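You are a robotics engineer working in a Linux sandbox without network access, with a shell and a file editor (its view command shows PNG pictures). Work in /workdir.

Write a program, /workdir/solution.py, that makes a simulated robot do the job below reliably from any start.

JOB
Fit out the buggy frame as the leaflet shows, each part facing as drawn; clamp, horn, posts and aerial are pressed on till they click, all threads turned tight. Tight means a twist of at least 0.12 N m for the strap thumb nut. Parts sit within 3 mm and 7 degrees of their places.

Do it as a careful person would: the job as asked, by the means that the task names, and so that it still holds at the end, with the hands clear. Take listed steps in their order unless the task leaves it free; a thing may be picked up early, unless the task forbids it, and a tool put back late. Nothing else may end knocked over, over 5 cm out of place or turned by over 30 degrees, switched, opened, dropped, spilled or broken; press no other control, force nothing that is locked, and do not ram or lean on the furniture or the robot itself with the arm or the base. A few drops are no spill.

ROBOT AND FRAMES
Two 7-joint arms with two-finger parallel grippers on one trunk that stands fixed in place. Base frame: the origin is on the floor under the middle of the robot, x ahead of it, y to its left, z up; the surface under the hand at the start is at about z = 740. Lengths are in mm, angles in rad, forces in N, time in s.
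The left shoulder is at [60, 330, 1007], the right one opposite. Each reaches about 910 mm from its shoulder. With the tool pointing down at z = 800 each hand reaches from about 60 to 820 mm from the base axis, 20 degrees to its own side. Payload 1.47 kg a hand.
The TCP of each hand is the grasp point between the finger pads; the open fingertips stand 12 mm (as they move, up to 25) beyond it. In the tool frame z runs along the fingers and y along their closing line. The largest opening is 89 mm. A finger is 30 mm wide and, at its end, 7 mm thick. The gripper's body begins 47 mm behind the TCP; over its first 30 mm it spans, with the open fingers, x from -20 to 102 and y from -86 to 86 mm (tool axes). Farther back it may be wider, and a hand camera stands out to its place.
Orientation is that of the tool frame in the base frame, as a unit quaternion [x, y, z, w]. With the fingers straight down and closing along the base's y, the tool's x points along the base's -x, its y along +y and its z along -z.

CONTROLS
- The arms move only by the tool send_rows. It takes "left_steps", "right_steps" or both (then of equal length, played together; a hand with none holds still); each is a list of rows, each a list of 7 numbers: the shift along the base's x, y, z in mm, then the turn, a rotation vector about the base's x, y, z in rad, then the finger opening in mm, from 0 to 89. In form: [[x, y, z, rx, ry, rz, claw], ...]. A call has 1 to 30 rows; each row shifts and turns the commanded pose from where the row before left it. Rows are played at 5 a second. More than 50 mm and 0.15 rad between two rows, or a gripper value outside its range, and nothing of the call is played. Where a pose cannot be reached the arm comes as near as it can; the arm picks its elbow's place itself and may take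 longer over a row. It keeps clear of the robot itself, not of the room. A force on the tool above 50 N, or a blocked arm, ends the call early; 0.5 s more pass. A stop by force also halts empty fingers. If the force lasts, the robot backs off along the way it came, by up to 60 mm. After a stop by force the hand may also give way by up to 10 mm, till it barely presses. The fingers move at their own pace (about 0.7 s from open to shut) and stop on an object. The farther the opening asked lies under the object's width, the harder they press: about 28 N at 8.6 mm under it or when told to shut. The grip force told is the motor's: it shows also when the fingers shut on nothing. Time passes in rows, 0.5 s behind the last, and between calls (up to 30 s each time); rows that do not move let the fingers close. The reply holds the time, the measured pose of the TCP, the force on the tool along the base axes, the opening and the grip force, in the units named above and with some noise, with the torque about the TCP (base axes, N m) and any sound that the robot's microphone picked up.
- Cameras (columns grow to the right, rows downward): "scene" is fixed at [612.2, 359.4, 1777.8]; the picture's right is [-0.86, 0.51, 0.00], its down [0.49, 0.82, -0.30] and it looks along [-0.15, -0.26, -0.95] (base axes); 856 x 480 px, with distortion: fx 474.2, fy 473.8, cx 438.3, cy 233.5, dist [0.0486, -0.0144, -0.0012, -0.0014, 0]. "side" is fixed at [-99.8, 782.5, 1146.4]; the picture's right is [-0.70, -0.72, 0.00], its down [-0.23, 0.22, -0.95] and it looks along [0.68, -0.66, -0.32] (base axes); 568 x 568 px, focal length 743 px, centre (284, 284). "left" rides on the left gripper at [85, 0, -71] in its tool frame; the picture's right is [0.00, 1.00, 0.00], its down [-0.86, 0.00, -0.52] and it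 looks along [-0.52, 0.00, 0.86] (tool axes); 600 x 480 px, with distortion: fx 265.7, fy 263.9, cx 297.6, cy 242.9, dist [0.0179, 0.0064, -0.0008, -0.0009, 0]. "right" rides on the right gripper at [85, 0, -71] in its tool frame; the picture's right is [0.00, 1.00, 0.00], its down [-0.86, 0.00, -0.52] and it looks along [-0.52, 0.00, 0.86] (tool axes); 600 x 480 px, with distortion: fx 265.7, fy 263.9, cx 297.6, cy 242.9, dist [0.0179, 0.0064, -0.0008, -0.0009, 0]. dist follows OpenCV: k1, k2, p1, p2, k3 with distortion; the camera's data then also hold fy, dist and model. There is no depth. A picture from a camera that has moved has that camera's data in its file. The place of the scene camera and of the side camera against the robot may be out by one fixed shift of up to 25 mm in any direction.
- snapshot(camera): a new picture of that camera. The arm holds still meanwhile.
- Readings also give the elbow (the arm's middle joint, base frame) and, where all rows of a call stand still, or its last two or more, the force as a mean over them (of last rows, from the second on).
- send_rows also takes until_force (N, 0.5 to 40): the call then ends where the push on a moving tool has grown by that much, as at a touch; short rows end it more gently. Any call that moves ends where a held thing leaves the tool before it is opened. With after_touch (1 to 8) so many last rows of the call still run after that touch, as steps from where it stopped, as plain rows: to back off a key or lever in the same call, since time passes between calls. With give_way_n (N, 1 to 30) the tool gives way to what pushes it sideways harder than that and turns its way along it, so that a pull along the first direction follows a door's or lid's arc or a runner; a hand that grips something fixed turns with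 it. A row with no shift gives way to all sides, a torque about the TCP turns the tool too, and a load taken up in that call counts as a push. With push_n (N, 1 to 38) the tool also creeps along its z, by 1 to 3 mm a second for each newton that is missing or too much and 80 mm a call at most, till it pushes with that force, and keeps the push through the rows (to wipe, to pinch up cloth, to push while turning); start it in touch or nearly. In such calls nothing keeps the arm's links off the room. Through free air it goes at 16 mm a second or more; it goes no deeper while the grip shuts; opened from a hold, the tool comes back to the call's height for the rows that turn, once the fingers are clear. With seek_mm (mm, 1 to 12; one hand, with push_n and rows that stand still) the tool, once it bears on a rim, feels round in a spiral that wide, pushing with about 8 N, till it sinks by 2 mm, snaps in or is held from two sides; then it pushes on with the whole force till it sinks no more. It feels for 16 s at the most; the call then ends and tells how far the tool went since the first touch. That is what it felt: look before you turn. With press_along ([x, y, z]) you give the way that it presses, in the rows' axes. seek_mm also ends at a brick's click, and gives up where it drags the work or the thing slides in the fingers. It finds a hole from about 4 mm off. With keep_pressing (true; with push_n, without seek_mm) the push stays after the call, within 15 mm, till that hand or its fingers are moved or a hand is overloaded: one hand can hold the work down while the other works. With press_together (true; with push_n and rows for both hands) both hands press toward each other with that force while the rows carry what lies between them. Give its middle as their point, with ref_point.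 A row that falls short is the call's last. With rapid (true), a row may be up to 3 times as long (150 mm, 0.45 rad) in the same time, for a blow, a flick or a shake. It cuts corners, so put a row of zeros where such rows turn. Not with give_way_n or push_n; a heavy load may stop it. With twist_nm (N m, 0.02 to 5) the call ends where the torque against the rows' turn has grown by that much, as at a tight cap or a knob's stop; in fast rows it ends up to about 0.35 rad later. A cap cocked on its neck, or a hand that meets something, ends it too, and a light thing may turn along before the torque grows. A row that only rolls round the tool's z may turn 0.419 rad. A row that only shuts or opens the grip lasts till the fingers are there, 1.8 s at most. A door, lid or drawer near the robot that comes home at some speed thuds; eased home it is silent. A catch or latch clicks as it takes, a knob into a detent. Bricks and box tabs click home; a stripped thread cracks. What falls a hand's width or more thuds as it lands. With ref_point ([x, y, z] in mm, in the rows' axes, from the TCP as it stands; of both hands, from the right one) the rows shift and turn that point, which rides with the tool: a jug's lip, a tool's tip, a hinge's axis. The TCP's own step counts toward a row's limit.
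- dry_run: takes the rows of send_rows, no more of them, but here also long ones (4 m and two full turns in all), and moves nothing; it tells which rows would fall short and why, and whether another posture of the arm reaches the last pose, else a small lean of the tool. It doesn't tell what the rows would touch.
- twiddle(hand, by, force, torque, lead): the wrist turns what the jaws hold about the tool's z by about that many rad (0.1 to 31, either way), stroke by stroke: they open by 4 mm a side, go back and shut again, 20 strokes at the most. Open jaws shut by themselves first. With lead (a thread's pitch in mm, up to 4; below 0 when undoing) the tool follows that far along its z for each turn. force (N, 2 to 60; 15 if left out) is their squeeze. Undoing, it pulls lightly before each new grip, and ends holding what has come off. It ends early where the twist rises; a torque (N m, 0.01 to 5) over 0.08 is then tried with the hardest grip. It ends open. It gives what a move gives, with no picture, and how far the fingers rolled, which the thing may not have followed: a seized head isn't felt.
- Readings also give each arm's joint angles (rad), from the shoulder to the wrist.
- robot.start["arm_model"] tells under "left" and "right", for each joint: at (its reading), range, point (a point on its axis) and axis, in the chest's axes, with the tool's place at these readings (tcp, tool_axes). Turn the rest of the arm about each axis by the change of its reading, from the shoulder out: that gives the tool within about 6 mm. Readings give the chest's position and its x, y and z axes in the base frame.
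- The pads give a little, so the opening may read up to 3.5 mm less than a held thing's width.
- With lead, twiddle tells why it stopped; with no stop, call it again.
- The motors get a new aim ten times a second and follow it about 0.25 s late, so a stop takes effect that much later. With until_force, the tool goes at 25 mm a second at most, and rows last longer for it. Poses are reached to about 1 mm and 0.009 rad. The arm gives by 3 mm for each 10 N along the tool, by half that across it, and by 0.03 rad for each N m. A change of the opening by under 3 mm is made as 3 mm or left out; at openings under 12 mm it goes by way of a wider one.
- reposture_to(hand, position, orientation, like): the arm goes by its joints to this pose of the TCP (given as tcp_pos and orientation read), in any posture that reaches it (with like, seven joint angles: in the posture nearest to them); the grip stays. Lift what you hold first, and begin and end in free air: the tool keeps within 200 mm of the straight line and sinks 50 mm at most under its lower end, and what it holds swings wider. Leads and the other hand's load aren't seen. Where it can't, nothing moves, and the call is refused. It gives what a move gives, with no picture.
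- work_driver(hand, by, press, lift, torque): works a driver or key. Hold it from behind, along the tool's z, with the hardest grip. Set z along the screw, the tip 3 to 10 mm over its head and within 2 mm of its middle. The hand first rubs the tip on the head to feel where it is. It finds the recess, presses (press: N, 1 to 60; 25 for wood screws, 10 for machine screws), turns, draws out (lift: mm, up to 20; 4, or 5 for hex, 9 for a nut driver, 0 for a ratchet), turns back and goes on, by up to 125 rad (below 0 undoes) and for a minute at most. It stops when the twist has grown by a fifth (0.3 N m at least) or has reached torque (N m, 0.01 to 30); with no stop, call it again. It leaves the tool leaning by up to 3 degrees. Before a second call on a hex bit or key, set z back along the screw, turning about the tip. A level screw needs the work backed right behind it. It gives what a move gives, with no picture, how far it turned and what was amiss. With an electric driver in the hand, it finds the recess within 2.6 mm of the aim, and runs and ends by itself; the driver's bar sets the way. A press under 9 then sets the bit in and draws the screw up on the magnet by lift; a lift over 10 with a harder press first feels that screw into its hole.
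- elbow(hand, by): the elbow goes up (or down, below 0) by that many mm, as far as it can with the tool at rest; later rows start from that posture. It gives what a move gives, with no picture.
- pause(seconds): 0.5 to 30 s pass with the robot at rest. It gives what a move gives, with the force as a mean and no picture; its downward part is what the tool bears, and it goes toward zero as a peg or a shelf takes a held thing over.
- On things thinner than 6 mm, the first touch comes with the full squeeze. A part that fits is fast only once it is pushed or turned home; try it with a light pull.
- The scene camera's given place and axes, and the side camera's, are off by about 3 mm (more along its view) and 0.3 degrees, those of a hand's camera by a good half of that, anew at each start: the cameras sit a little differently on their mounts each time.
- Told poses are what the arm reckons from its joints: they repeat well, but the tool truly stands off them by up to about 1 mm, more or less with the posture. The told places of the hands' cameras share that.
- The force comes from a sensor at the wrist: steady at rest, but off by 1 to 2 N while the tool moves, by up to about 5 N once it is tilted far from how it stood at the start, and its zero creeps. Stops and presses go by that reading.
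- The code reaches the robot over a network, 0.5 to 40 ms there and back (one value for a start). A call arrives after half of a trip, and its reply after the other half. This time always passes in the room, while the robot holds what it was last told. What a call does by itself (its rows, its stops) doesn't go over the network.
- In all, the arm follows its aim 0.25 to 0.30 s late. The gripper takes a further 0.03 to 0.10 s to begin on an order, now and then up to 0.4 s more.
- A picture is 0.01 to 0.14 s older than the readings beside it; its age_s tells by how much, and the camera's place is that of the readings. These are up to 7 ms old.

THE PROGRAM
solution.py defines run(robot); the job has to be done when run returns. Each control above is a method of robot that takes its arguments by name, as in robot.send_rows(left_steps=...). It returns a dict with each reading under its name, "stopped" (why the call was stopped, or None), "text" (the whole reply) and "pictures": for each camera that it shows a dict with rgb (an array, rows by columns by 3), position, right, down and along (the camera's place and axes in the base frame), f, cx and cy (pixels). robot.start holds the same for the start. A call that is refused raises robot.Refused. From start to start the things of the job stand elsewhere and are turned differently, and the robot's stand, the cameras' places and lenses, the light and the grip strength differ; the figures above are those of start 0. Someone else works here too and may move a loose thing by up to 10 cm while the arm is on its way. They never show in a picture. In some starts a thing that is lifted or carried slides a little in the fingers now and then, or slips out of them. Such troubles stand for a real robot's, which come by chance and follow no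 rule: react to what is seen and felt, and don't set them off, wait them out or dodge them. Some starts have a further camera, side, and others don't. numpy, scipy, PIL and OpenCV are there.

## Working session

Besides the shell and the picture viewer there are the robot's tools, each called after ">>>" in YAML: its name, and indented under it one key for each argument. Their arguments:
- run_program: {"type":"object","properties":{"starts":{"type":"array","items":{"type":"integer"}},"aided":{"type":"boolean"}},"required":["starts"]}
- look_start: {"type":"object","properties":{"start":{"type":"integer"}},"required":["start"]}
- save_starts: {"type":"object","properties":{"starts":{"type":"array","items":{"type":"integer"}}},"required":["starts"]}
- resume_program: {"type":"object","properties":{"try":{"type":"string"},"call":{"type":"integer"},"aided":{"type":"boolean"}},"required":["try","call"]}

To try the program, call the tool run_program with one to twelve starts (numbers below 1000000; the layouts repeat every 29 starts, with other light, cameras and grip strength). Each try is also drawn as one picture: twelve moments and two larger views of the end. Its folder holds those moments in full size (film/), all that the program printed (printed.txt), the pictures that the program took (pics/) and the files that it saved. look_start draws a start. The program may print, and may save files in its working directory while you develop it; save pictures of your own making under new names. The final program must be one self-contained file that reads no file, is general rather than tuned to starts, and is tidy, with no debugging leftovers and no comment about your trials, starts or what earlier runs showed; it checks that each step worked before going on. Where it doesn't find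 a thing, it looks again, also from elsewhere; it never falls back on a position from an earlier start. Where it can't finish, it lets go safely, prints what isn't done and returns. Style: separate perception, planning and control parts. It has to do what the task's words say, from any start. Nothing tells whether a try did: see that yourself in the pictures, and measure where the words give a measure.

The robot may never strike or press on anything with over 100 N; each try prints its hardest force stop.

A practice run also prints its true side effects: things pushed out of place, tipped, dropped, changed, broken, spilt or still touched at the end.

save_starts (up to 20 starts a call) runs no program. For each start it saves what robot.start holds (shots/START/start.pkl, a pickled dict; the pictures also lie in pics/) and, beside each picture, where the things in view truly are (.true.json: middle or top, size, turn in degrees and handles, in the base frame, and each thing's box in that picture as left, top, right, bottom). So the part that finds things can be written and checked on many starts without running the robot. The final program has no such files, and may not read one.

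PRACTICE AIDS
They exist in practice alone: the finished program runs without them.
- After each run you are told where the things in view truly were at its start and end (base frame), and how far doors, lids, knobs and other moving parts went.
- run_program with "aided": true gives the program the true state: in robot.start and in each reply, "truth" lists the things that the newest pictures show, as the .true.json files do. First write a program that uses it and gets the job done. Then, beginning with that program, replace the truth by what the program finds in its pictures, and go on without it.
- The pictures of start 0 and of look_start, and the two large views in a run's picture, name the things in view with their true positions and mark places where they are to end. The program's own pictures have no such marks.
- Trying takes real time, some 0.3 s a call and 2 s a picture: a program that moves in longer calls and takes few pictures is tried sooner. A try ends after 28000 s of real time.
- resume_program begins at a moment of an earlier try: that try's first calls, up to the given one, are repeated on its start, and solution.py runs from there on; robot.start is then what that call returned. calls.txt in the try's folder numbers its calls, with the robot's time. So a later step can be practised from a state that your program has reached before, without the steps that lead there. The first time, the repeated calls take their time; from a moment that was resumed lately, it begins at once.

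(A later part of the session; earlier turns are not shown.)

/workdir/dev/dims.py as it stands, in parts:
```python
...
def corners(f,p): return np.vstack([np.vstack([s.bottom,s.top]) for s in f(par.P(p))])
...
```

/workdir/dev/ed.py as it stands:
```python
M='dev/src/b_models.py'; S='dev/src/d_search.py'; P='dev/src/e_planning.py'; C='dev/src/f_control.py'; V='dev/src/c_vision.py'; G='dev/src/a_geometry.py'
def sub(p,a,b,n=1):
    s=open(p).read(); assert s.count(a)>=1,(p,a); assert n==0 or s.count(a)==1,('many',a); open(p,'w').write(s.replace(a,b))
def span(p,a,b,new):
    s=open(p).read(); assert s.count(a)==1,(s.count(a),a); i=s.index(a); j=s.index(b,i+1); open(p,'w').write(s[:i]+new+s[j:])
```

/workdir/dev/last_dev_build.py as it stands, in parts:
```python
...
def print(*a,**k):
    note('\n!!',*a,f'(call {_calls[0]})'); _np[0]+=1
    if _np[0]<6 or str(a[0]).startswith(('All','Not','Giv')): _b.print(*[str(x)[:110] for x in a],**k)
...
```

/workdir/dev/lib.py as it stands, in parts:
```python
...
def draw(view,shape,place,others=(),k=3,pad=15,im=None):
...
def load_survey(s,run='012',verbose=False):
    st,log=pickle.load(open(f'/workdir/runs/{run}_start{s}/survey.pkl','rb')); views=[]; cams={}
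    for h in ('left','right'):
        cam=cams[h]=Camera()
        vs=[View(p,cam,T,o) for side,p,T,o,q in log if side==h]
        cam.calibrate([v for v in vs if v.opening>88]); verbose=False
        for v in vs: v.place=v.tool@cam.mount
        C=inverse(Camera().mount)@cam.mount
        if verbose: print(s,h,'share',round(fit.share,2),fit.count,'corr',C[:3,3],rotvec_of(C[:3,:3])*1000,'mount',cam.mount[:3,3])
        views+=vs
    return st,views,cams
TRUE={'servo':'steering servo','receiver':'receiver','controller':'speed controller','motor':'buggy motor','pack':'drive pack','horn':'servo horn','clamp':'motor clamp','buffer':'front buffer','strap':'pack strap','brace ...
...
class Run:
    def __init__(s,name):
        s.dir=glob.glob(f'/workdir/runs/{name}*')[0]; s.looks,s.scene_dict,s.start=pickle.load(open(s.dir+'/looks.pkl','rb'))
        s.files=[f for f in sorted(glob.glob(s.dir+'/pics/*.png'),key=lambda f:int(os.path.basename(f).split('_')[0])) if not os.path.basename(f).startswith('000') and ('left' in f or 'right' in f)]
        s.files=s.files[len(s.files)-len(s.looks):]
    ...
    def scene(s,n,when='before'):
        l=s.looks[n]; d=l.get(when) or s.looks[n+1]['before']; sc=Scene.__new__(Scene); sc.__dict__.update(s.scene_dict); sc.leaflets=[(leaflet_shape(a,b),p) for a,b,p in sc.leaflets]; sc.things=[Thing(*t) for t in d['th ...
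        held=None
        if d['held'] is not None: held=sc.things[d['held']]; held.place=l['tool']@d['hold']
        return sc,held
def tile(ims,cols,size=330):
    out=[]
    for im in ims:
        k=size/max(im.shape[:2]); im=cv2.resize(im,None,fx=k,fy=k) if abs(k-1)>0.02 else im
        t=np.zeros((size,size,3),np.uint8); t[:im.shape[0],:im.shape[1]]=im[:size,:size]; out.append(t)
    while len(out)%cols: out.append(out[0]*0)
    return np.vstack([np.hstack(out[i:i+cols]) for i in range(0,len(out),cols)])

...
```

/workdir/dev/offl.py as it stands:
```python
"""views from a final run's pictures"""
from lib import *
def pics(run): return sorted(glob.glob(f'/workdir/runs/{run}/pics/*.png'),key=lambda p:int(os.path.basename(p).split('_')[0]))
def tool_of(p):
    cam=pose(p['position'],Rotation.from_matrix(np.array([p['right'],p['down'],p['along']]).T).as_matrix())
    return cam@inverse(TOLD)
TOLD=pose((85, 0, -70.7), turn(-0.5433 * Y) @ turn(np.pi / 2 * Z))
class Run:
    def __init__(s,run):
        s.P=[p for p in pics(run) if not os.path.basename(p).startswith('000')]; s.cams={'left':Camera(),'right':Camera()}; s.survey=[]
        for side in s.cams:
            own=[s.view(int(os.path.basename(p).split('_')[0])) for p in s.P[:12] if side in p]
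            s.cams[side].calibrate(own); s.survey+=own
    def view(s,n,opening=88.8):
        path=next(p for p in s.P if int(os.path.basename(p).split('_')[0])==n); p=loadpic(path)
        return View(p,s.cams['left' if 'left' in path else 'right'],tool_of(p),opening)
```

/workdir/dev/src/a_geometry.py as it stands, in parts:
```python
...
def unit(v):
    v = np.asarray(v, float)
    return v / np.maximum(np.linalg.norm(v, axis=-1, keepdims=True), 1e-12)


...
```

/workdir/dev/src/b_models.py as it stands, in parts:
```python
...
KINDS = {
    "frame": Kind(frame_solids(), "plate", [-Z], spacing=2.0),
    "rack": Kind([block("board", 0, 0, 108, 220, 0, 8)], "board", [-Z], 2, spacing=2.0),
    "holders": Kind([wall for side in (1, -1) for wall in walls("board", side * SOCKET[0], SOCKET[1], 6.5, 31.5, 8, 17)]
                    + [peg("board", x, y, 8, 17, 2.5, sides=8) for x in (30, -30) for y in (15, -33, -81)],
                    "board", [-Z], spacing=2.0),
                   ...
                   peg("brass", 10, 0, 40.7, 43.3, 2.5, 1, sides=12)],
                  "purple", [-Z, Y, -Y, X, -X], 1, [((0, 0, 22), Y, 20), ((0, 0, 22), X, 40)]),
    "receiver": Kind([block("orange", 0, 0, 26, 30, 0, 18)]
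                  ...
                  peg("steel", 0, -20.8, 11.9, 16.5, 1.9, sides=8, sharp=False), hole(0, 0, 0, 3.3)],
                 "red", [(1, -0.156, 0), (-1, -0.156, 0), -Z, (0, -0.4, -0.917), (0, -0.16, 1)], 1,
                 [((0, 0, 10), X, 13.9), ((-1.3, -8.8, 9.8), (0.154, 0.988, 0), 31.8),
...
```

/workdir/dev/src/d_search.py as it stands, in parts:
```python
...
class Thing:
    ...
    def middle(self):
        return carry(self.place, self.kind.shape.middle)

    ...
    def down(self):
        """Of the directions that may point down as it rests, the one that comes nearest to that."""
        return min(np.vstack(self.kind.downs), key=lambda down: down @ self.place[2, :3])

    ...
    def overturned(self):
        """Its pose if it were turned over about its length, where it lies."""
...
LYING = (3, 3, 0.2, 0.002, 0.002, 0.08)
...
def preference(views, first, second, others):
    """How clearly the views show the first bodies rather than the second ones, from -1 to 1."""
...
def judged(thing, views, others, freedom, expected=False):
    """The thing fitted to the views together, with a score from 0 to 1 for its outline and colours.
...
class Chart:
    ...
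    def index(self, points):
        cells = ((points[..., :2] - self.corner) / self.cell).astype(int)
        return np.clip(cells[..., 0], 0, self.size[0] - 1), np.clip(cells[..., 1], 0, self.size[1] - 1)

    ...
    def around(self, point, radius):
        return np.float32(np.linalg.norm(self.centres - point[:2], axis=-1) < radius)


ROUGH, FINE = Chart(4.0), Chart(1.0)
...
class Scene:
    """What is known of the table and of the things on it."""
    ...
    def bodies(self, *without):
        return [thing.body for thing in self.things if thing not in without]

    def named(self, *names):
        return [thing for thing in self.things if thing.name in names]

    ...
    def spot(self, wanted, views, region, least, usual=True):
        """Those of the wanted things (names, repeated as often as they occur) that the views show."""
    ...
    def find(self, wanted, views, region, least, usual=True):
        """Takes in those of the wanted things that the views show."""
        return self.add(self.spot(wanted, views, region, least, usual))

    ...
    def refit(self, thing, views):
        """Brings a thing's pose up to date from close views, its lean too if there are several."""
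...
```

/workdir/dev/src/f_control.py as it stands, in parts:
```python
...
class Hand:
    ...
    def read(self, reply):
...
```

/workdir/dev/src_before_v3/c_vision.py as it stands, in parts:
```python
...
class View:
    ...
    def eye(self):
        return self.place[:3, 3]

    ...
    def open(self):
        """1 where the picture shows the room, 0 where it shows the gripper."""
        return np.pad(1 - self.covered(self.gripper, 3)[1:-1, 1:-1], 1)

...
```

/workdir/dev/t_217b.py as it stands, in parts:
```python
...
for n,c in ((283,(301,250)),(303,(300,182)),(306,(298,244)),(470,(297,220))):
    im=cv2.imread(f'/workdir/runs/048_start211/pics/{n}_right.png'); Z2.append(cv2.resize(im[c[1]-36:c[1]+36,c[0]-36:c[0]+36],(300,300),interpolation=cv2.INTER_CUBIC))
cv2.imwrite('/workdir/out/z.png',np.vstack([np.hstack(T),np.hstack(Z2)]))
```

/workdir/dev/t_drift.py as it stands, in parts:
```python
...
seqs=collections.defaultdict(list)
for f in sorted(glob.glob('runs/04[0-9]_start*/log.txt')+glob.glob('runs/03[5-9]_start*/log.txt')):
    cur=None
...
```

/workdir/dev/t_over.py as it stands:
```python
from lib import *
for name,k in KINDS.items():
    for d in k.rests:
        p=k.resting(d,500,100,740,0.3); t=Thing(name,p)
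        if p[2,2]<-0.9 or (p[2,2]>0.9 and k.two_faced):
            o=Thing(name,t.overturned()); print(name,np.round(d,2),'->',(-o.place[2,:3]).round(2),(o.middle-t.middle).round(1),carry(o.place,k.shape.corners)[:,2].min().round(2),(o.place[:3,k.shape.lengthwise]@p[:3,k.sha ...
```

```bash
cd /workdir/dev; export OMP_NUM_THREADS=1 OPENBLAS_NUM_THREADS=1; ls ../runs/048_start211/pics | awk -F_ '$1>270' | sort -n | tr '\n' ' ' | cut -c1-1500; cat > t_211.py <<'EOF'
from offl import *
R=Run('048_start211'); sc=Scene(R.survey,740.); sc.find(['frame'],R.survey,sc.top,0.45)
nums=[int(os.path.basename(p).split('_')[0]) for p in R.P]
ims=[]
for n in [n for n in nums if 280<=n<=310 or 455<=n<=472 or 615<=n<=630]:
    V=R.view(n); d=V.tool[:3,:3]@unit((-0.35,0,1)); pt=V.eye+d*(746-V.eye[2])/d[2]
    f=sc.spot(['horn'],[V],ROUGH.around(pt,110),0.35,usual=False)
    if not f: print(n,'none'); continue
    th=f[0]; a=(round(th.score,2),th.down.round(2)); others=sc.bodies()
    up=th if th.place[2,2]>0.9 else Thing('horn',th.overturned()) if th.place[2,2]<-0.9 else None
    txt=''
    if up:
        A=judged(up,[V],others,LYING,True); B=judged(Thing('horn',A.overturned()),[V],others,LYING,True)
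        txt=f'up {A.score:.2f} over {B.score:.2f} pref {preference([V],[B.body],[A.body],others):.2f}'
        ims+=[draw(V,*A.body,k=200),draw(V,*B.body,k=200)]
    sc.things.append(th); ok=sc.refit(th,[V]); sc.things.remove(th)
    print(n,th.middle.round(),round(np.linalg.norm(V.eye-th.middle)),a,'->',ok,round(th.score,2),th.down.round(2),txt,flush=True)
cv2.imwrite('/workdir/out/h.png',tile(ims,8,200))
EOF
timeout 550 python3 t_211.py
```

```text
275_left.json 275_left.png 283_right.json 283_right.png 289_right.json 289_right.png 295_right.json 295_right.png 300_right.json 300_right.png 303_right.json 303_right.png 306_right.json 306_right.png 312_right.json 312_right.png 315_right.json 315_right.png 317_right.json 317_right.png 382_right.json 382_right.png 384_right.json 384_right.png 455_right.json 455_right.png 463_right.json 463_right.png 467_right.json 467_right.png 470_right.json 470_right.png 476_right.json 476_right.png 480_right.json 480_right.png 482_right.json 482_right.png 484_right.json 484_right.png 550_right.json 550_right.png 552_right.json 552_right.png 615_right.json 615_right.png 624_right.json 624_right.png 627_right.json 627_right.png 630_right.json 630_right.png 636_right.json 636_right.png 639_right.json 639_right.png 641_right.json 641_right.png 653_right.json 653_right.png 658_right.json 658_right.png 659_right.json 659_right.png 663_right.json 663_right.png 666_right.json 666_right.png 670_right.json 670_right.png 673_right.json 673_right.png 676_right.json 676_right.png 679_right.json 679_right.png 682_right.json 682_right.png 685_right.json 685_right.png 689_right.json 689_right.png 692_right.json 692_right.png 695_right.json 695_right.png 698_right.json 698_right.png 701_right.json 701_right.png 704_right.json 704_right.png 708_right.json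 708_right.png 711_right.json 711_right.png 714_right.json 714_right.png 717_right.json 717_right.png 720_right.json 720_right.png 723_right.json 723_righ
283 [ 448. -145.  747.] 181 (np.float64(0.68), array([ 0.  , -0.4 , -0.92])) -> True 0.68 [ 0.   -0.4  -0.92] up 0.68 over 0.58 pref -0.50
289 [ 469. -152.  750.] 182 (np.float64(0.43), array([ 0.  , -0.16,  0.99])) -> True 0.48 [ 0.   -0.16  0.99] up 0.40 over 0.36 pref -0.28
295 [ 389. -121.  748.] 239 (np.float64(0.67), array([ 0.,  0., -1.])) -> True 0.63 [ 0.  0. -1.] up 0.63 over 0.65 pref 0.22
300 [ 387. -120.  750.] 167 (np.float64(0.75), array([ 0.  , -0.16,  0.99])) -> True 0.75 [ 0.   -0.16  0.99] up 0.65 over 0.75 pref 0.28
303 [ 388. -121.  748.] 170 (np.float64(0.67), array([ 0.,  0., -1.])) -> True 0.68 [ 0.  0. -1.] up 0.68 over 0.65 pref -0.34
306 [ 387. -120.  748.] 179 (np.float64(0.71), array([ 0.,  0., -1.])) -> True 0.71 [ 0.  0. -1.] up 0.71 over 0.54 pref -0.36
455 [ 392. -183.  750.] 169 (np.float64(0.39), array([ 0.  , -0.16,  0.99])) -> True 0.51 [ 0.   -0.16  0.99] up 0.12 over 0.47 pref 0.88
463 [ 457. -175.  748.] 168 (np.float64(0.71), array([ 0.,  0., -1.])) -> True 0.71 [ 0.  0. -1.] up 0.71 over 0.62 pref -0.29
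467 [ 459. -176.  750.] 167 (np.float64(0.72), array([ 0.  , -0.16,  0.99])) -> True 0.72 [ 0.   -0.16  0.99] up 0.70 over 0.72 pref -0.00
470 [ 457. -175.  748.] 169 (np.float64(0.75), array([ 0.,  0., -1.])) -> True 0.78 [ 0.  0. -1.] up 0.78 over 0.68 pref 0.10
615 [ 456. -158.  750.] 154 (np.float64(0.48), array([ 0.  , -0.16,  0.99])) -> True 0.47 [ 0.   -0.16  0.99] up 0.48 over 0.47 pref 0.57
624 [ 460. -178.  748.] 169 (np.float64(0.74), array([ 0.,  0., -1.])) -> True 0.76 [ 0.  0. -1.] up 0.76 over 0.71 pref 0.23
627 [ 460. -178.  748.] 168 (np.float64(0.65), array([ 0.,  0., -1.])) -> True 0.67 [ 0.  0. -1.] up 0.67 over 0.63 pref -0.32
630 [ 460. -178.  746.] 174 (np.float64(0.66), array([ 0.99, -0.15,  0.  ])) -> True 0.68 [ 0.99 -0.15  0.  ] 
```

View /workdir/out/h.png

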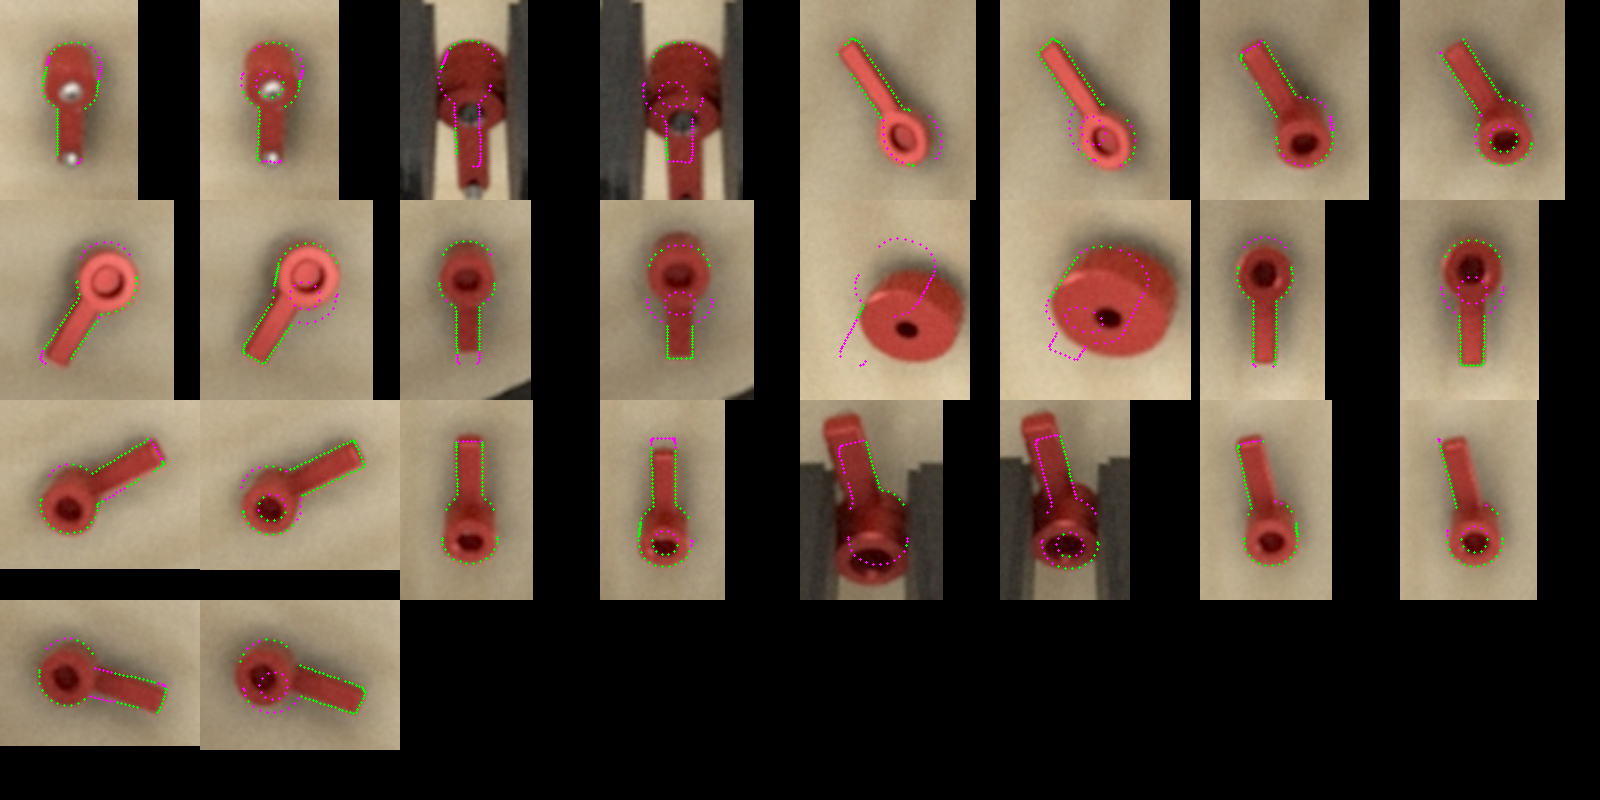

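```bash
cd /workdir/dev; export OMP_NUM_THREADS=1 OPENBLAS_NUM_THREADS=1; cat > t_hull.py <<'EOF'
from lib import *
from scipy.spatial import ConvexHull
for name,k in KINDS.items():
    if not k.pinches: continue
    sh=k.shape; H=ConvexHull(sh.corners); com=sh.skin.mean(0); out=[]
    for d in k.rests:
        d=unit(d); h=sh.corners@d; sup=sh.corners[h>h.max()-0.35]
        a=unit(np.cross(d,[0.3,0.5,0.7])); b=np.cross(d,a); P=np.float32(np.c_[sup@a,sup@b])
        inside=cv2.pointPolygonTest(cv2.convexHull(P),(float(com@a),float(com@b)),True)
        out.append(f'{d.round(2)}:{inside:.1f}')
    # stable facets that are not listed
    extra=[]
    for n in np.unique(H.equations[:,:3].round(2),axis=0):
        d=unit(n); h=sh.corners@d; sup=sh.corners[h>h.max()-0.35]
        a=unit(np.cross(d,[0.3,0.5,0.7])); b=np.cross(d,a); P=np.float32(np.c_[sup@a,sup@b])
        ins=cv2.pointPolygonTest(cv2.convexHull(P),(float(com@a),float(com@b)),True); ang=np.degrees(np.arctan2(ins,h.max()-com@d))
        if ang>4 and (np.vstack(k.downs)@d).max()<0.995 and all(e[0]@d<0.97 for e in extra): extra.append((d,ang))
    print(name,' '.join(out),'| unlisted',[(e[0].round(2).tolist(),round(e[1])) for e in extra][:8])
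EOF
python3 t_hull.py
```

```text
servo [-0. -0. -1.]:9.9 [0. 1. 0.]:16.2 [-0. -1. -0.]:16.2 [1. 0. 0.]:9.9 [-1. -0. -0.]:9.9 | unlisted [([-0.28, 0.0, 0.96], 14), ([0.68, -0.0, 0.73], 7)]
receiver [-0. -0. -1.]:13.0 [0. 1. 0.]:8.3 [1. 0. 0.]:8.3 [0. 0. 1.]:13.0 | unlisted []
controller [-0. -0. -1.]:15.9 [0. 1. 0.]:3.7 [1. 0. 0.]:3.7 [0. 0. 1.]:12.9 | unlisted [([-0.91, -0.0, 0.42], 11), ([0.0, -0.9, 0.43], 13), ([0.0, 0.9, 0.43], 13), ([0.91, -0.0, 0.42], 11)]
motor [-1. -0. -0.]:3.5 [0. 0. 1.]:17.8 | unlisted [([-0.0, 0.0, -1.0], 8)]
pack [-0. -0. -1.]:22.9 [0. 1. 0.]:11.1 [0. 0. 1.]:22.9 [1. 0. 0.]:11.1 | unlisted []
horn [ 0.99 -0.15  0.  ]:4.7 [-0.99 -0.15  0.  ]:4.7 [-0. -0. -1.]:1.6 [ 0.   -0.4  -0.92]:1.7 [ 0.   -0.16  0.99]:-13.9 | unlisted [([-0.28, 0.12, 0.95], 8), ([-0.16, -0.38, -0.91], 7), ([0.0, 0.13, 0.99], 17), ([0.16, -0.38, -0.91], 8), ([0.28, 0.12, 0.95], 9)]
clamp [1. 0. 0.]:17.8 [-0. -0. -1.]:7.6 [0. 0. 1.]:7.6 [0. 1. 0.]:7.6 | unlisted []
buffer [-0. -0. -1.]:16.7 [-1. -0. -0.]:8.9 | unlisted [([-0.01, -0.0, 1.0], 49), ([1.0, 0.0, 0.0], 18)]
strap [-0. -0. -1.]:9.0 [0.   0.92 0.4 ]:3.0 [0. 0. 1.]:3.6 | unlisted [([-0.0, -1.0, 0.0], 5), ([-0.0, 1.0, -0.0], 5)]
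brace [-0. -0. -1.]:11.9 [0.8 0.  0.6]:6.6 [0. 0. 1.]:3.4 | unlisted []
nut [-0. -0. -1.]:6.8 [0. 0. 1.]:10.7 [1. 0. 0.]:2.4 | unlisted [([-0.99, -0.11, -0.0], 6), ([-0.11, -0.99, -0.0], 5), ([-0.11, 0.99, 0.0], 5), ([0.99, -0.11, 0.0], 6)]
tall stay [-0. -0. -1.]:2.4 [1. 0. 0.]:20.9 | unlisted [([0.0, -0.83, -0.55], 5), ([0.0, -0.0, 1.0], 7), ([0.0, 0.83, -0.55], 5)]
short stay [-0. -0. -1.]:2.4 [1. 0. 0.]:15.1 | unlisted [([0.0, -0.7, -0.71], 5), ([0.0, -0.0, 1.0], 9), ([0.0, 0.7, -0.71], 5)]
post [-0. -0. -1.]:6.8 [1.   0.   0.09]:0.2 | unlisted []
aerial [-0. -0. -1.]:6.1 [1.   0.   0.05]:1.7 | unlisted [([-0.99, -0.16, 0.05], 9), ([-0.99, 0.16, 0.05], 9), ([-0.16, -0.99, 0.05], 9), ([-0.16, 0.99, 0.05], 9), ([0.16, -0.99, 0.05], 9), ([0.16, 0.99, 0.05], 9), ([0.99, -0.16, 0.05], 9), ([0.99, 0.16, 0.05], 9)]
```

```bash
cd /workdir; python3 - <<'EOF'
exec(open('dev/ed.py').read())
sub(M,'(0, -0.16, 1)]','(0, 0.13, 1)]')
sub(M,'''"purple", [-Z, Y, -Y, X, -X], 1, [((0, 0, 22), Y, 20), ((0, 0, 22), X, 40)]),''','''"purple", [-Z, Y, -Y, X, -X, (-0.29, 0, 1)], 1, [((0, 0, 22), Y, 20), ((0, 0, 22), X, 40)]),''')
EOF
cd dev; export OMP_NUM_THREADS=1 OPENBLAS_NUM_THREADS=1; python3 t_over.py | grep "horn\|servo"; timeout 550 python3 t_211.py; cat t_rests.py
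```

```text
servo [-0.29  0.    1.  ] -> [-0. -0. -1.] [0.  0.  3.3] 740.0 -0.96
horn [-0. -0. -1.] -> [-0.    0.13  0.99] [ 0.   0.  -1.3] 740.0 0.99
horn [ 0.   -0.4  -0.92] -> [0.   0.13 0.99] [0.  0.  0.2] 740.0 0.86
horn [0.   0.13 1.  ] -> [ 0.  0. -1.] [0.  0.  1.3] 740.0 0.99
283 [ 448. -145.  747.] 181 (np.float64(0.68), array([ 0.  , -0.4 , -0.92])) -> True 0.68 [ 0.   -0.4  -0.92] up 0.68 over 0.53 pref -0.75
289 [ 474. -153.  747.] 188 (np.float64(0.51), array([0.  , 0.13, 0.99])) -> True 0.54 [0.   0.13 0.99] up 0.43 over 0.56 pref 0.10
295 [ 387. -121.  747.] 241 (np.float64(0.75), array([0.  , 0.13, 0.99])) -> True 0.77 [0.   0.13 0.99] up 0.64 over 0.76 pref 0.46
300 [ 387. -121.  747.] 171 (np.float64(0.83), array([0.  , 0.13, 0.99])) -> True 0.83 [0.   0.13 0.99] up 0.75 over 0.83 pref 0.40
303 [ 387. -121.  747.] 171 (np.float64(0.72), array([0.  , 0.13, 0.99])) -> True 0.74 [0.   0.13 0.99] up 0.63 over 0.74 pref 0.37
306 [ 388. -121.  747.] 180 (np.float64(0.75), array([0.  , 0.13, 0.99])) -> True 0.77 [0.   0.13 0.99] up 0.71 over 0.77 pref 0.15
455 none
463 [ 457. -175.  747.] 170 (np.float64(0.83), array([0.  , 0.13, 0.99])) -> True 0.83 [0.   0.13 0.99] up 0.71 over 0.83 pref 0.35
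467 [ 458. -176.  747.] 171 (np.float64(0.76), array([0.  , 0.13, 0.99])) -> True 0.77 [0.   0.13 0.99] up 0.69 over 0.77 pref 0.31
470 [ 458. -177.  747.] 170 (np.float64(0.77), array([0.  , 0.13, 0.99])) -> True 0.78 [0.   0.13 0.99] up 0.78 over 0.78 pref 0.51
615 [ 458. -154.  747.] 159 (np.float64(0.35), array([0.  , 0.13, 0.99])) -> True 0.41 [0.   0.13 0.99] up 0.43 over 0.42 pref 0.74
624 [ 460. -179.  747.] 170 (np.float64(0.76), array([0.  , 0.13, 0.99])) -> True 0.77 [0.   0.13 0.99] up 0.76 over 0.77 pref 0.39
627 [ 460. -179.  747.] 170 (np.float64(0.78), array([0.  , 0.13, 0.99])) -> True 0.78 [0.   0.13 0.99] up 0.66 over 0.78 pref 0.18
630 [ 460. -178.  747.] 173 (np.float64(0.81), array([0.  , 0.13, 0.99])) -> True 0.81 [0.   0.13 0.99] up 0.57 over 0.81 pref 0.61
"""t_rests.py layout x y [names]: every part on every rest at one place; the legs to its seat"""
from t_plan import *
def nxt(hands,sc,th,step):
    for g in ('square','skew','cramped'):
        if l:=Planner(hands,sc,th,step,grips=g).plan(): return l
lay=int(sys.argv[1]); rng=np.random.default_rng(int(sys.argv[2])); sc,hands=load_layout(lay)
for i,step in enumerate(STEPS):
    th=min([t for t in sc.named(step.name) if not t.seated],key=lambda t:np.linalg.norm(t.middle-sc.seat(step)[:3,3]))
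    if (len(sys.argv)<4 or step.name in sys.argv[3:]) and i not in (11,15):
        out=[]; spots=list(Planner(hands,sc,th,step).spots())
        for down in th.kind.rests:
            th.place=th.kind.resting(down,*spots[rng.integers(len(spots))],sc.level,rng.uniform(0,6.3)); txt=''; t0=time.time()
            for k in range(5):
                l=nxt(hands,sc,th,step)
                if not l: txt+='NONE'; break
                txt+=desc(l)
                if l.last: break
                th.place=l.target; d=settle(th)
                th.place=th.kind.resting(d,*th.middle[:2],740,0); th.place=turned(th.place,Z*yaw_of(l.target@inverse(th.place)),th.middle)
            else: txt+='LOOP'
            if k or not l or l.cost>8: out.append(f'{np.round(down,1)}'.replace(' ','')+txt+f' {time.time()-t0:.0f}s')
        print(step.name,' | '.join(out),flush=True)
    th.place=sc.seat(step); th.seated=True
```

```bash
cd /workdir/dev; export OMP_NUM_THREADS=1 OPENBLAS_NUM_THREADS=1; awk '/== horn/{c++} c>=1&&c<=2' ../runs/043_start200/log.txt | head -14 | cut -c1-220; cat > t_horn.py <<'EOF'
from lib import *
import re
for d in sorted(glob.glob('/workdir/runs/'+sys.argv[1])):
    if not os.path.exists(d+'/looks.pkl'): continue
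    txt=open(d+'/log.txt').read()
    if '<<state4' not in txt or '<<state5' not in txt: continue
    part=txt[txt.index('<<state4'):txt.index('<<state5')]; r=Run(os.path.basename(d)); res=[]
    def tru(n):
        T=[t for t in r.looks[n]['truth'] if t['name']==TRUE['horn']]
        return min(T,key=lambda t:np.linalg.norm(r.looks[n]['tool'][:3,3]-t['centre'])) if T else None
    for m in re.finditer(r'#(\d+) (?:route \w+ )?#(\d+) rests',part):
        ns=[int(m.group(1)),int(m.group(2))]; views=[r.view(n) for n in ns]; sc,_=r.scene(ns[0]); sc.lost={}; t=tru(min(ns[1]+1,len(r.looks)-1))
        sc.things=[x for x in sc.things if x.name!='horn']
        for f in sc.find(['horn'],views,ROUGH.around(np.array(t['centre']),50),0.55,usual=False):
            a=f.down.round(1); sc.refit(f,views); res.append(f"R{t['tilt']}:{a[2]}/{f.down.round(1)[2]} {f.score:.2f}")
    for m in re.finditer(r'#(\d+) lying',part):
        n=int(m.group(1)); sc,_=r.scene(n); th=sc.named('horn')[0]; t=tru(min(n+1,len(r.looks)-1)); V=[r.view(n)]
        if th.place[2,2]<0.8: continue
        others=sc.bodies(th); A=judged(th,V,others,LYING,True); B=judged(Thing('horn',A.overturned()),V,others,LYING,True)
        res.append(f"L{t['tilt']}:{3*(B.score-A.score)+preference(V,[B.body],[A.body],others):.2f}")
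    print(os.path.basename(d),' | '.join(res),flush=True)
EOF
(timeout 560 python3 t_horn.py '04[13]*' > /tmp/h1.txt 2>&1 &) ; timeout 560 python3 t_horn.py '03[68]*'; cat /tmp/h1.txt
```

```text
== horn: left w31.8 last False square True cost 18.2 t=303.8 [0, 67] grip 32.0 False
weight 0.1 #54 held 0.83 -0.1 0.2 0.1 | -0.2 1.2 0.3; TRUE [-0.5 -0.4 -0.2] tilt 90/89 yaw -54.0/27
#55 held 0.84 -0.1 0.0 0.0 | -0.1 1.1 0.2; TRUE [ 0.9 -0.4  0.7] tilt 24/22 yaw 60.0/60
put [-0.4 -0.5 -0.3]
#56 #57 rests 0.85 [0.   0.4  0.92] TRUE [ 0.2 -0.7  0.3] tilt 23/24 yaw 59.0/59
#58 lying 0.76 0.2 -0.2 -0.0 | -0.0 -0.0 -1.0; TRUE [ 0.  -0.6  0.3] tilt 23/24 yaw 59.0/58
== horn: right w13.9 last True square True cost 3.1 t=347.7 [24, 0] grip 14.1 False
weight 0.2 #59 held 0.78 0.5 0.0 -0.0 | 0.2 -1.6 -0.6; TRUE [ 0.2 -0.  -0.8] tilt 23/22 yaw 60.0/59
#60 frame 0.42 -0.2 0.2 -0.2 | 0.1 -0.1 -0.0; held 0.50 0.0 0.1 -0.0 | 0.2 -0.5 -0.4; TRUE [ 0.1 -0.9 -0. ] tilt 1/1 yaw -90.0/-90
#61 frame 0.36 0.1 0.2 -0.0 | 0.0 -0.0 0.1; held 0.56 0.1 -0.5 0.0 | -0.1 1.5 0.3; TRUE [-0.1 -1.3 -0.2] tilt 1/1 yaw -90.0/-90
#62 frame 0.38 -0.2 -0.3 -0.0 | -0.0 -0.0 -0.0; held 0.52 -0.2 0.5 -0.0 | 0.1 -0.2 -0.5; TRUE [-0.  -0.8  0.1] tilt 1/1 yaw -90.0/-90
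over [0.1 0.8] down [ 0.5 -0.1  2.5]
(5N -0.1) (9N -0.2) press [ 0.3  0.1 -0.2] [-0.7, -0.8, 9.4] False
#63 frame 0.49 0.3 0.3 0.0 | 0.0 -0.1 0.0; seated 0.72 0.4 0.0 0.0 | -0.0 -0.0 -0.8; TRUE [-0.7 -0.6 -0. ] tilt 0/0 yaw -92.0/-91
036_start145 R23:-0.9/-0.9 0.84 | L22:-1.34
036_start147 R171:1.0/1.0 0.82 | R171:1.0/1.0 0.82 | R171:1.0/1.0 0.81 | L170:1.07 | L171:0.18 | L171:0.93 | L171:0.91
036_start148 R90:0.0/0.0 0.82 | R0:-1.0/-1.0 0.78 | L0:-1.10
036_start149 R0:-1.0/-1.0 0.81 | L0:-0.37
036_start150 R90:0.0/0.0 0.83 | L22:-1.43 | L0:-0.99 | L4:-0.87
036_start172 R23:-0.9/-0.9 0.80 | L23:-1.29
038_start174 R23:-0.9/-0.9 0.77 | L20:-0.29
038_start175 R0:-1.0/-1.0 0.84 | L0:-1.36
038_start176 R0:-1.0/-1.0 0.83 | L0:-0.63 | L0:-0.78 | L6:-0.84
038_start177 R0:-1.0/-1.0 0.80 | L0:-0.37
038_start178 R23:-0.9/-0.9 0.84 | L21:-1.40
038_start179 R90:0.0/0.0 0.74 | R0:-1.0/-1.0 0.83 | L0:-1.35
038_start180 R0:-1.0/-1.0 0.84 | L0:-0.60
038_start182 R23:-0.9/-0.9 0.83 | L21:-0.76
038_start183 R90:0.0/0.0 0.81 | R0:-1.0/-1.0 0.82 | L0:-1.28
041_start184 R23:-0.9/-0.9 0.84 | L21:-1.58 | L0:-1.03
041_start185 R23:-0.9/-0.9 0.75 | L20:-1.03
041_start186 R23:-0.9/-0.9 0.81 | L21:-1.00
041_start187 R0:-1.0/-1.0 0.84 | L0:-0.54
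041_start188 R23:-0.9/-0.9 0.82 | L22:-1.30
041_start189 R90:0.0/0.0 0.83 | R23:-0.9/-0.9 0.82 | L23:-1.42 | L4:-0.73
041_start190 R23:-0.9/-0.9 0.82 | L22:-1.33
041_start191 R23:-0.9/-0.9 0.80 | L22:-1.12
041_start192 L1:-0.69
041_start193 R0:-1.0/-1.0 0.83 | L0:-0.82
043_start195 R90:0.0/0.0 0.79 | R0:-1.0/-1.0 0.84 | L1:-0.40
043_start199 R23:-0.9/-0.9 0.83 | L22:-1.08
043_start200 R23:-0.9/-0.9 0.85 | L23:-1.56
043_start204 R0:-1.0/-1.0 0.84 | L1:-1.40
043_start205 R0:-1.0/-1.0 0.79 | L0:-0.28
043_start207 R23:-0.9/-0.9 0.85 | L23:-1.37
043_start208 R90:0.0/0.0 0.83 | R23:-0.9/-0.9 0.84 | L22:-1.42
043_start209 R0:-1.0/-1.0 0.85 | L0:-0.51
```

```bash
cd /workdir/dev; export OMP_NUM_THREADS=1 OPENBLAS_NUM_THREADS=1; (for a in "0 1" "3 2" "4 3"; do timeout 180 python3 t_rests.py $a horn servo; done > /tmp/r1.txt 2>&1 &); for a in "6 4" "7 5" "22 6"; do timeout 180 python3 t_rests.py $a horn servo; done; sleep 5; cat /tmp/r1.txt
```

```text
Traceback (most recent call last):
  File "/workdir/dev/t_rests.py", line 6, in <module>
    lay=int(sys.argv[1]); rng=np.random.default_rng(int(sys.argv[2])); sc,hands=load_layout(lay)
                                                                                ~~~~~~~~~~~^^^^^
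  File "/workdir/dev/t_all.py", line 6, in load_layout
    d=pickle.load(open(f'out/scene{s%29}.pkl','rb')); sc=Scene.__new__(Scene); sc.__dict__.update(d); sc.things=[Thing(*t) for t in d['things']]
                  ~~~~^^^^^^^^^^^^^^^^^^^^^^^^^^^^^
FileNotFoundError: [Errno 2] No such file or directory: 'out/scene0.pkl'
Traceback (most recent call last):
  File "/workdir/dev/t_rests.py", line 6, in <module>
    lay=int(sys.argv[1]); rng=np.random.default_rng(int(sys.argv[2])); sc,hands=load_layout(lay)
                                                                                ~~~~~~~~~~~^^^^^
  File "/workdir/dev/t_all.py", line 6, in load_layout
    d=pickle.load(open(f'out/scene{s%29}.pkl','rb')); sc=Scene.__new__(Scene); sc.__dict__.update(d); sc.things=[Thing(*t) for t in d['things']]
                  ~~~~^^^^^^^^^^^^^^^^^^^^^^^^^^^^^
FileNotFoundError: [Errno 2] No such file or directory: 'out/scene3.pkl'
Traceback (most recent call last):
  File "/workdir/dev/t_rests.py", line 6, in <module>
    lay=int(sys.argv[1]); rng=np.random.default_rng(int(sys.argv[2])); sc,hands=load_layout(lay)
                                                                                ~~~~~~~~~~~^^^^^
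  File "/workdir/dev/t_all.py", line 6, in load_layout
    d=pickle.load(open(f'out/scene{s%29}.pkl','rb')); sc=Scene.__new__(Scene); sc.__dict__.update(d); sc.things=[Thing(*t) for t in d['things']]
                  ~~~~^^^^^^^^^^^^^^^^^^^^^^^^^^^^^
FileNotFoundError: [Errno 2] No such file or directory: 'out/scene4.pkl'Traceback (most recent call last):
  File "/workdir/dev/t_rests.py", line 6, in <module>
    lay=int(sys.argv[1]); rng=np.random.default_rng(int(sys.argv[2])); sc,hands=load_layout(lay)
                                                                                ~~~~~~~~~~~^^^^^
  File "/workdir/dev/t_all.py", line 6, in load_layout
    d=pickle.load(open(f'out/scene{s%29}.pkl','rb')); sc=Scene.__new__(Scene); sc.__dict__.update(d); sc.things=[Thing(*t) for t in d['things']]
                  ~~~~^^^^^^^^^^^^^^^^^^^^^^^^^^^^^
FileNotFoundError: [Errno 2] No such file or directory: 'out/scene6.pkl'
Traceback (most recent call last):
  File "/workdir/dev/t_rests.py", line 6, in <module>
    lay=int(sys.argv[1]); rng=np.random.default_rng(int(sys.argv[2])); sc,hands=load_layout(lay)
                                                                                ~~~~~~~~~~~^^^^^
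  File "/workdir/dev/t_all.py", line 6, in load_layout
    d=pickle.load(open(f'out/scene{s%29}.pkl','rb')); sc=Scene.__new__(Scene); sc.__dict__.update(d); sc.things=[Thing(*t) for t in d['things']]
                  ~~~~^^^^^^^^^^^^^^^^^^^^^^^^^^^^^
FileNotFoundError: [Errno 2] No such file or directory: 'out/scene7.pkl'
Traceback (most recent call last):
  File "/workdir/dev/t_rests.py", line 6, in <module>
    lay=int(sys.argv[1]); rng=np.random.default_rng(int(sys.argv[2])); sc,hands=load_layout(lay)
                                                                                ~~~~~~~~~~~^^^^^
  File "/workdir/dev/t_all.py", line 6, in load_layout
    d=pickle.load(open(f'out/scene{s%29}.pkl','rb')); sc=Scene.__new__(Scene); sc.__dict__.update(d); sc.things=[Thing(*t) for t in d['things']]
                  ~~~~^^^^^^^^^^^^^^^^^^^^^^^^^^^^^
FileNotFoundError: [Errno 2] No such file or directory: 'out/scene22.pkl'
```

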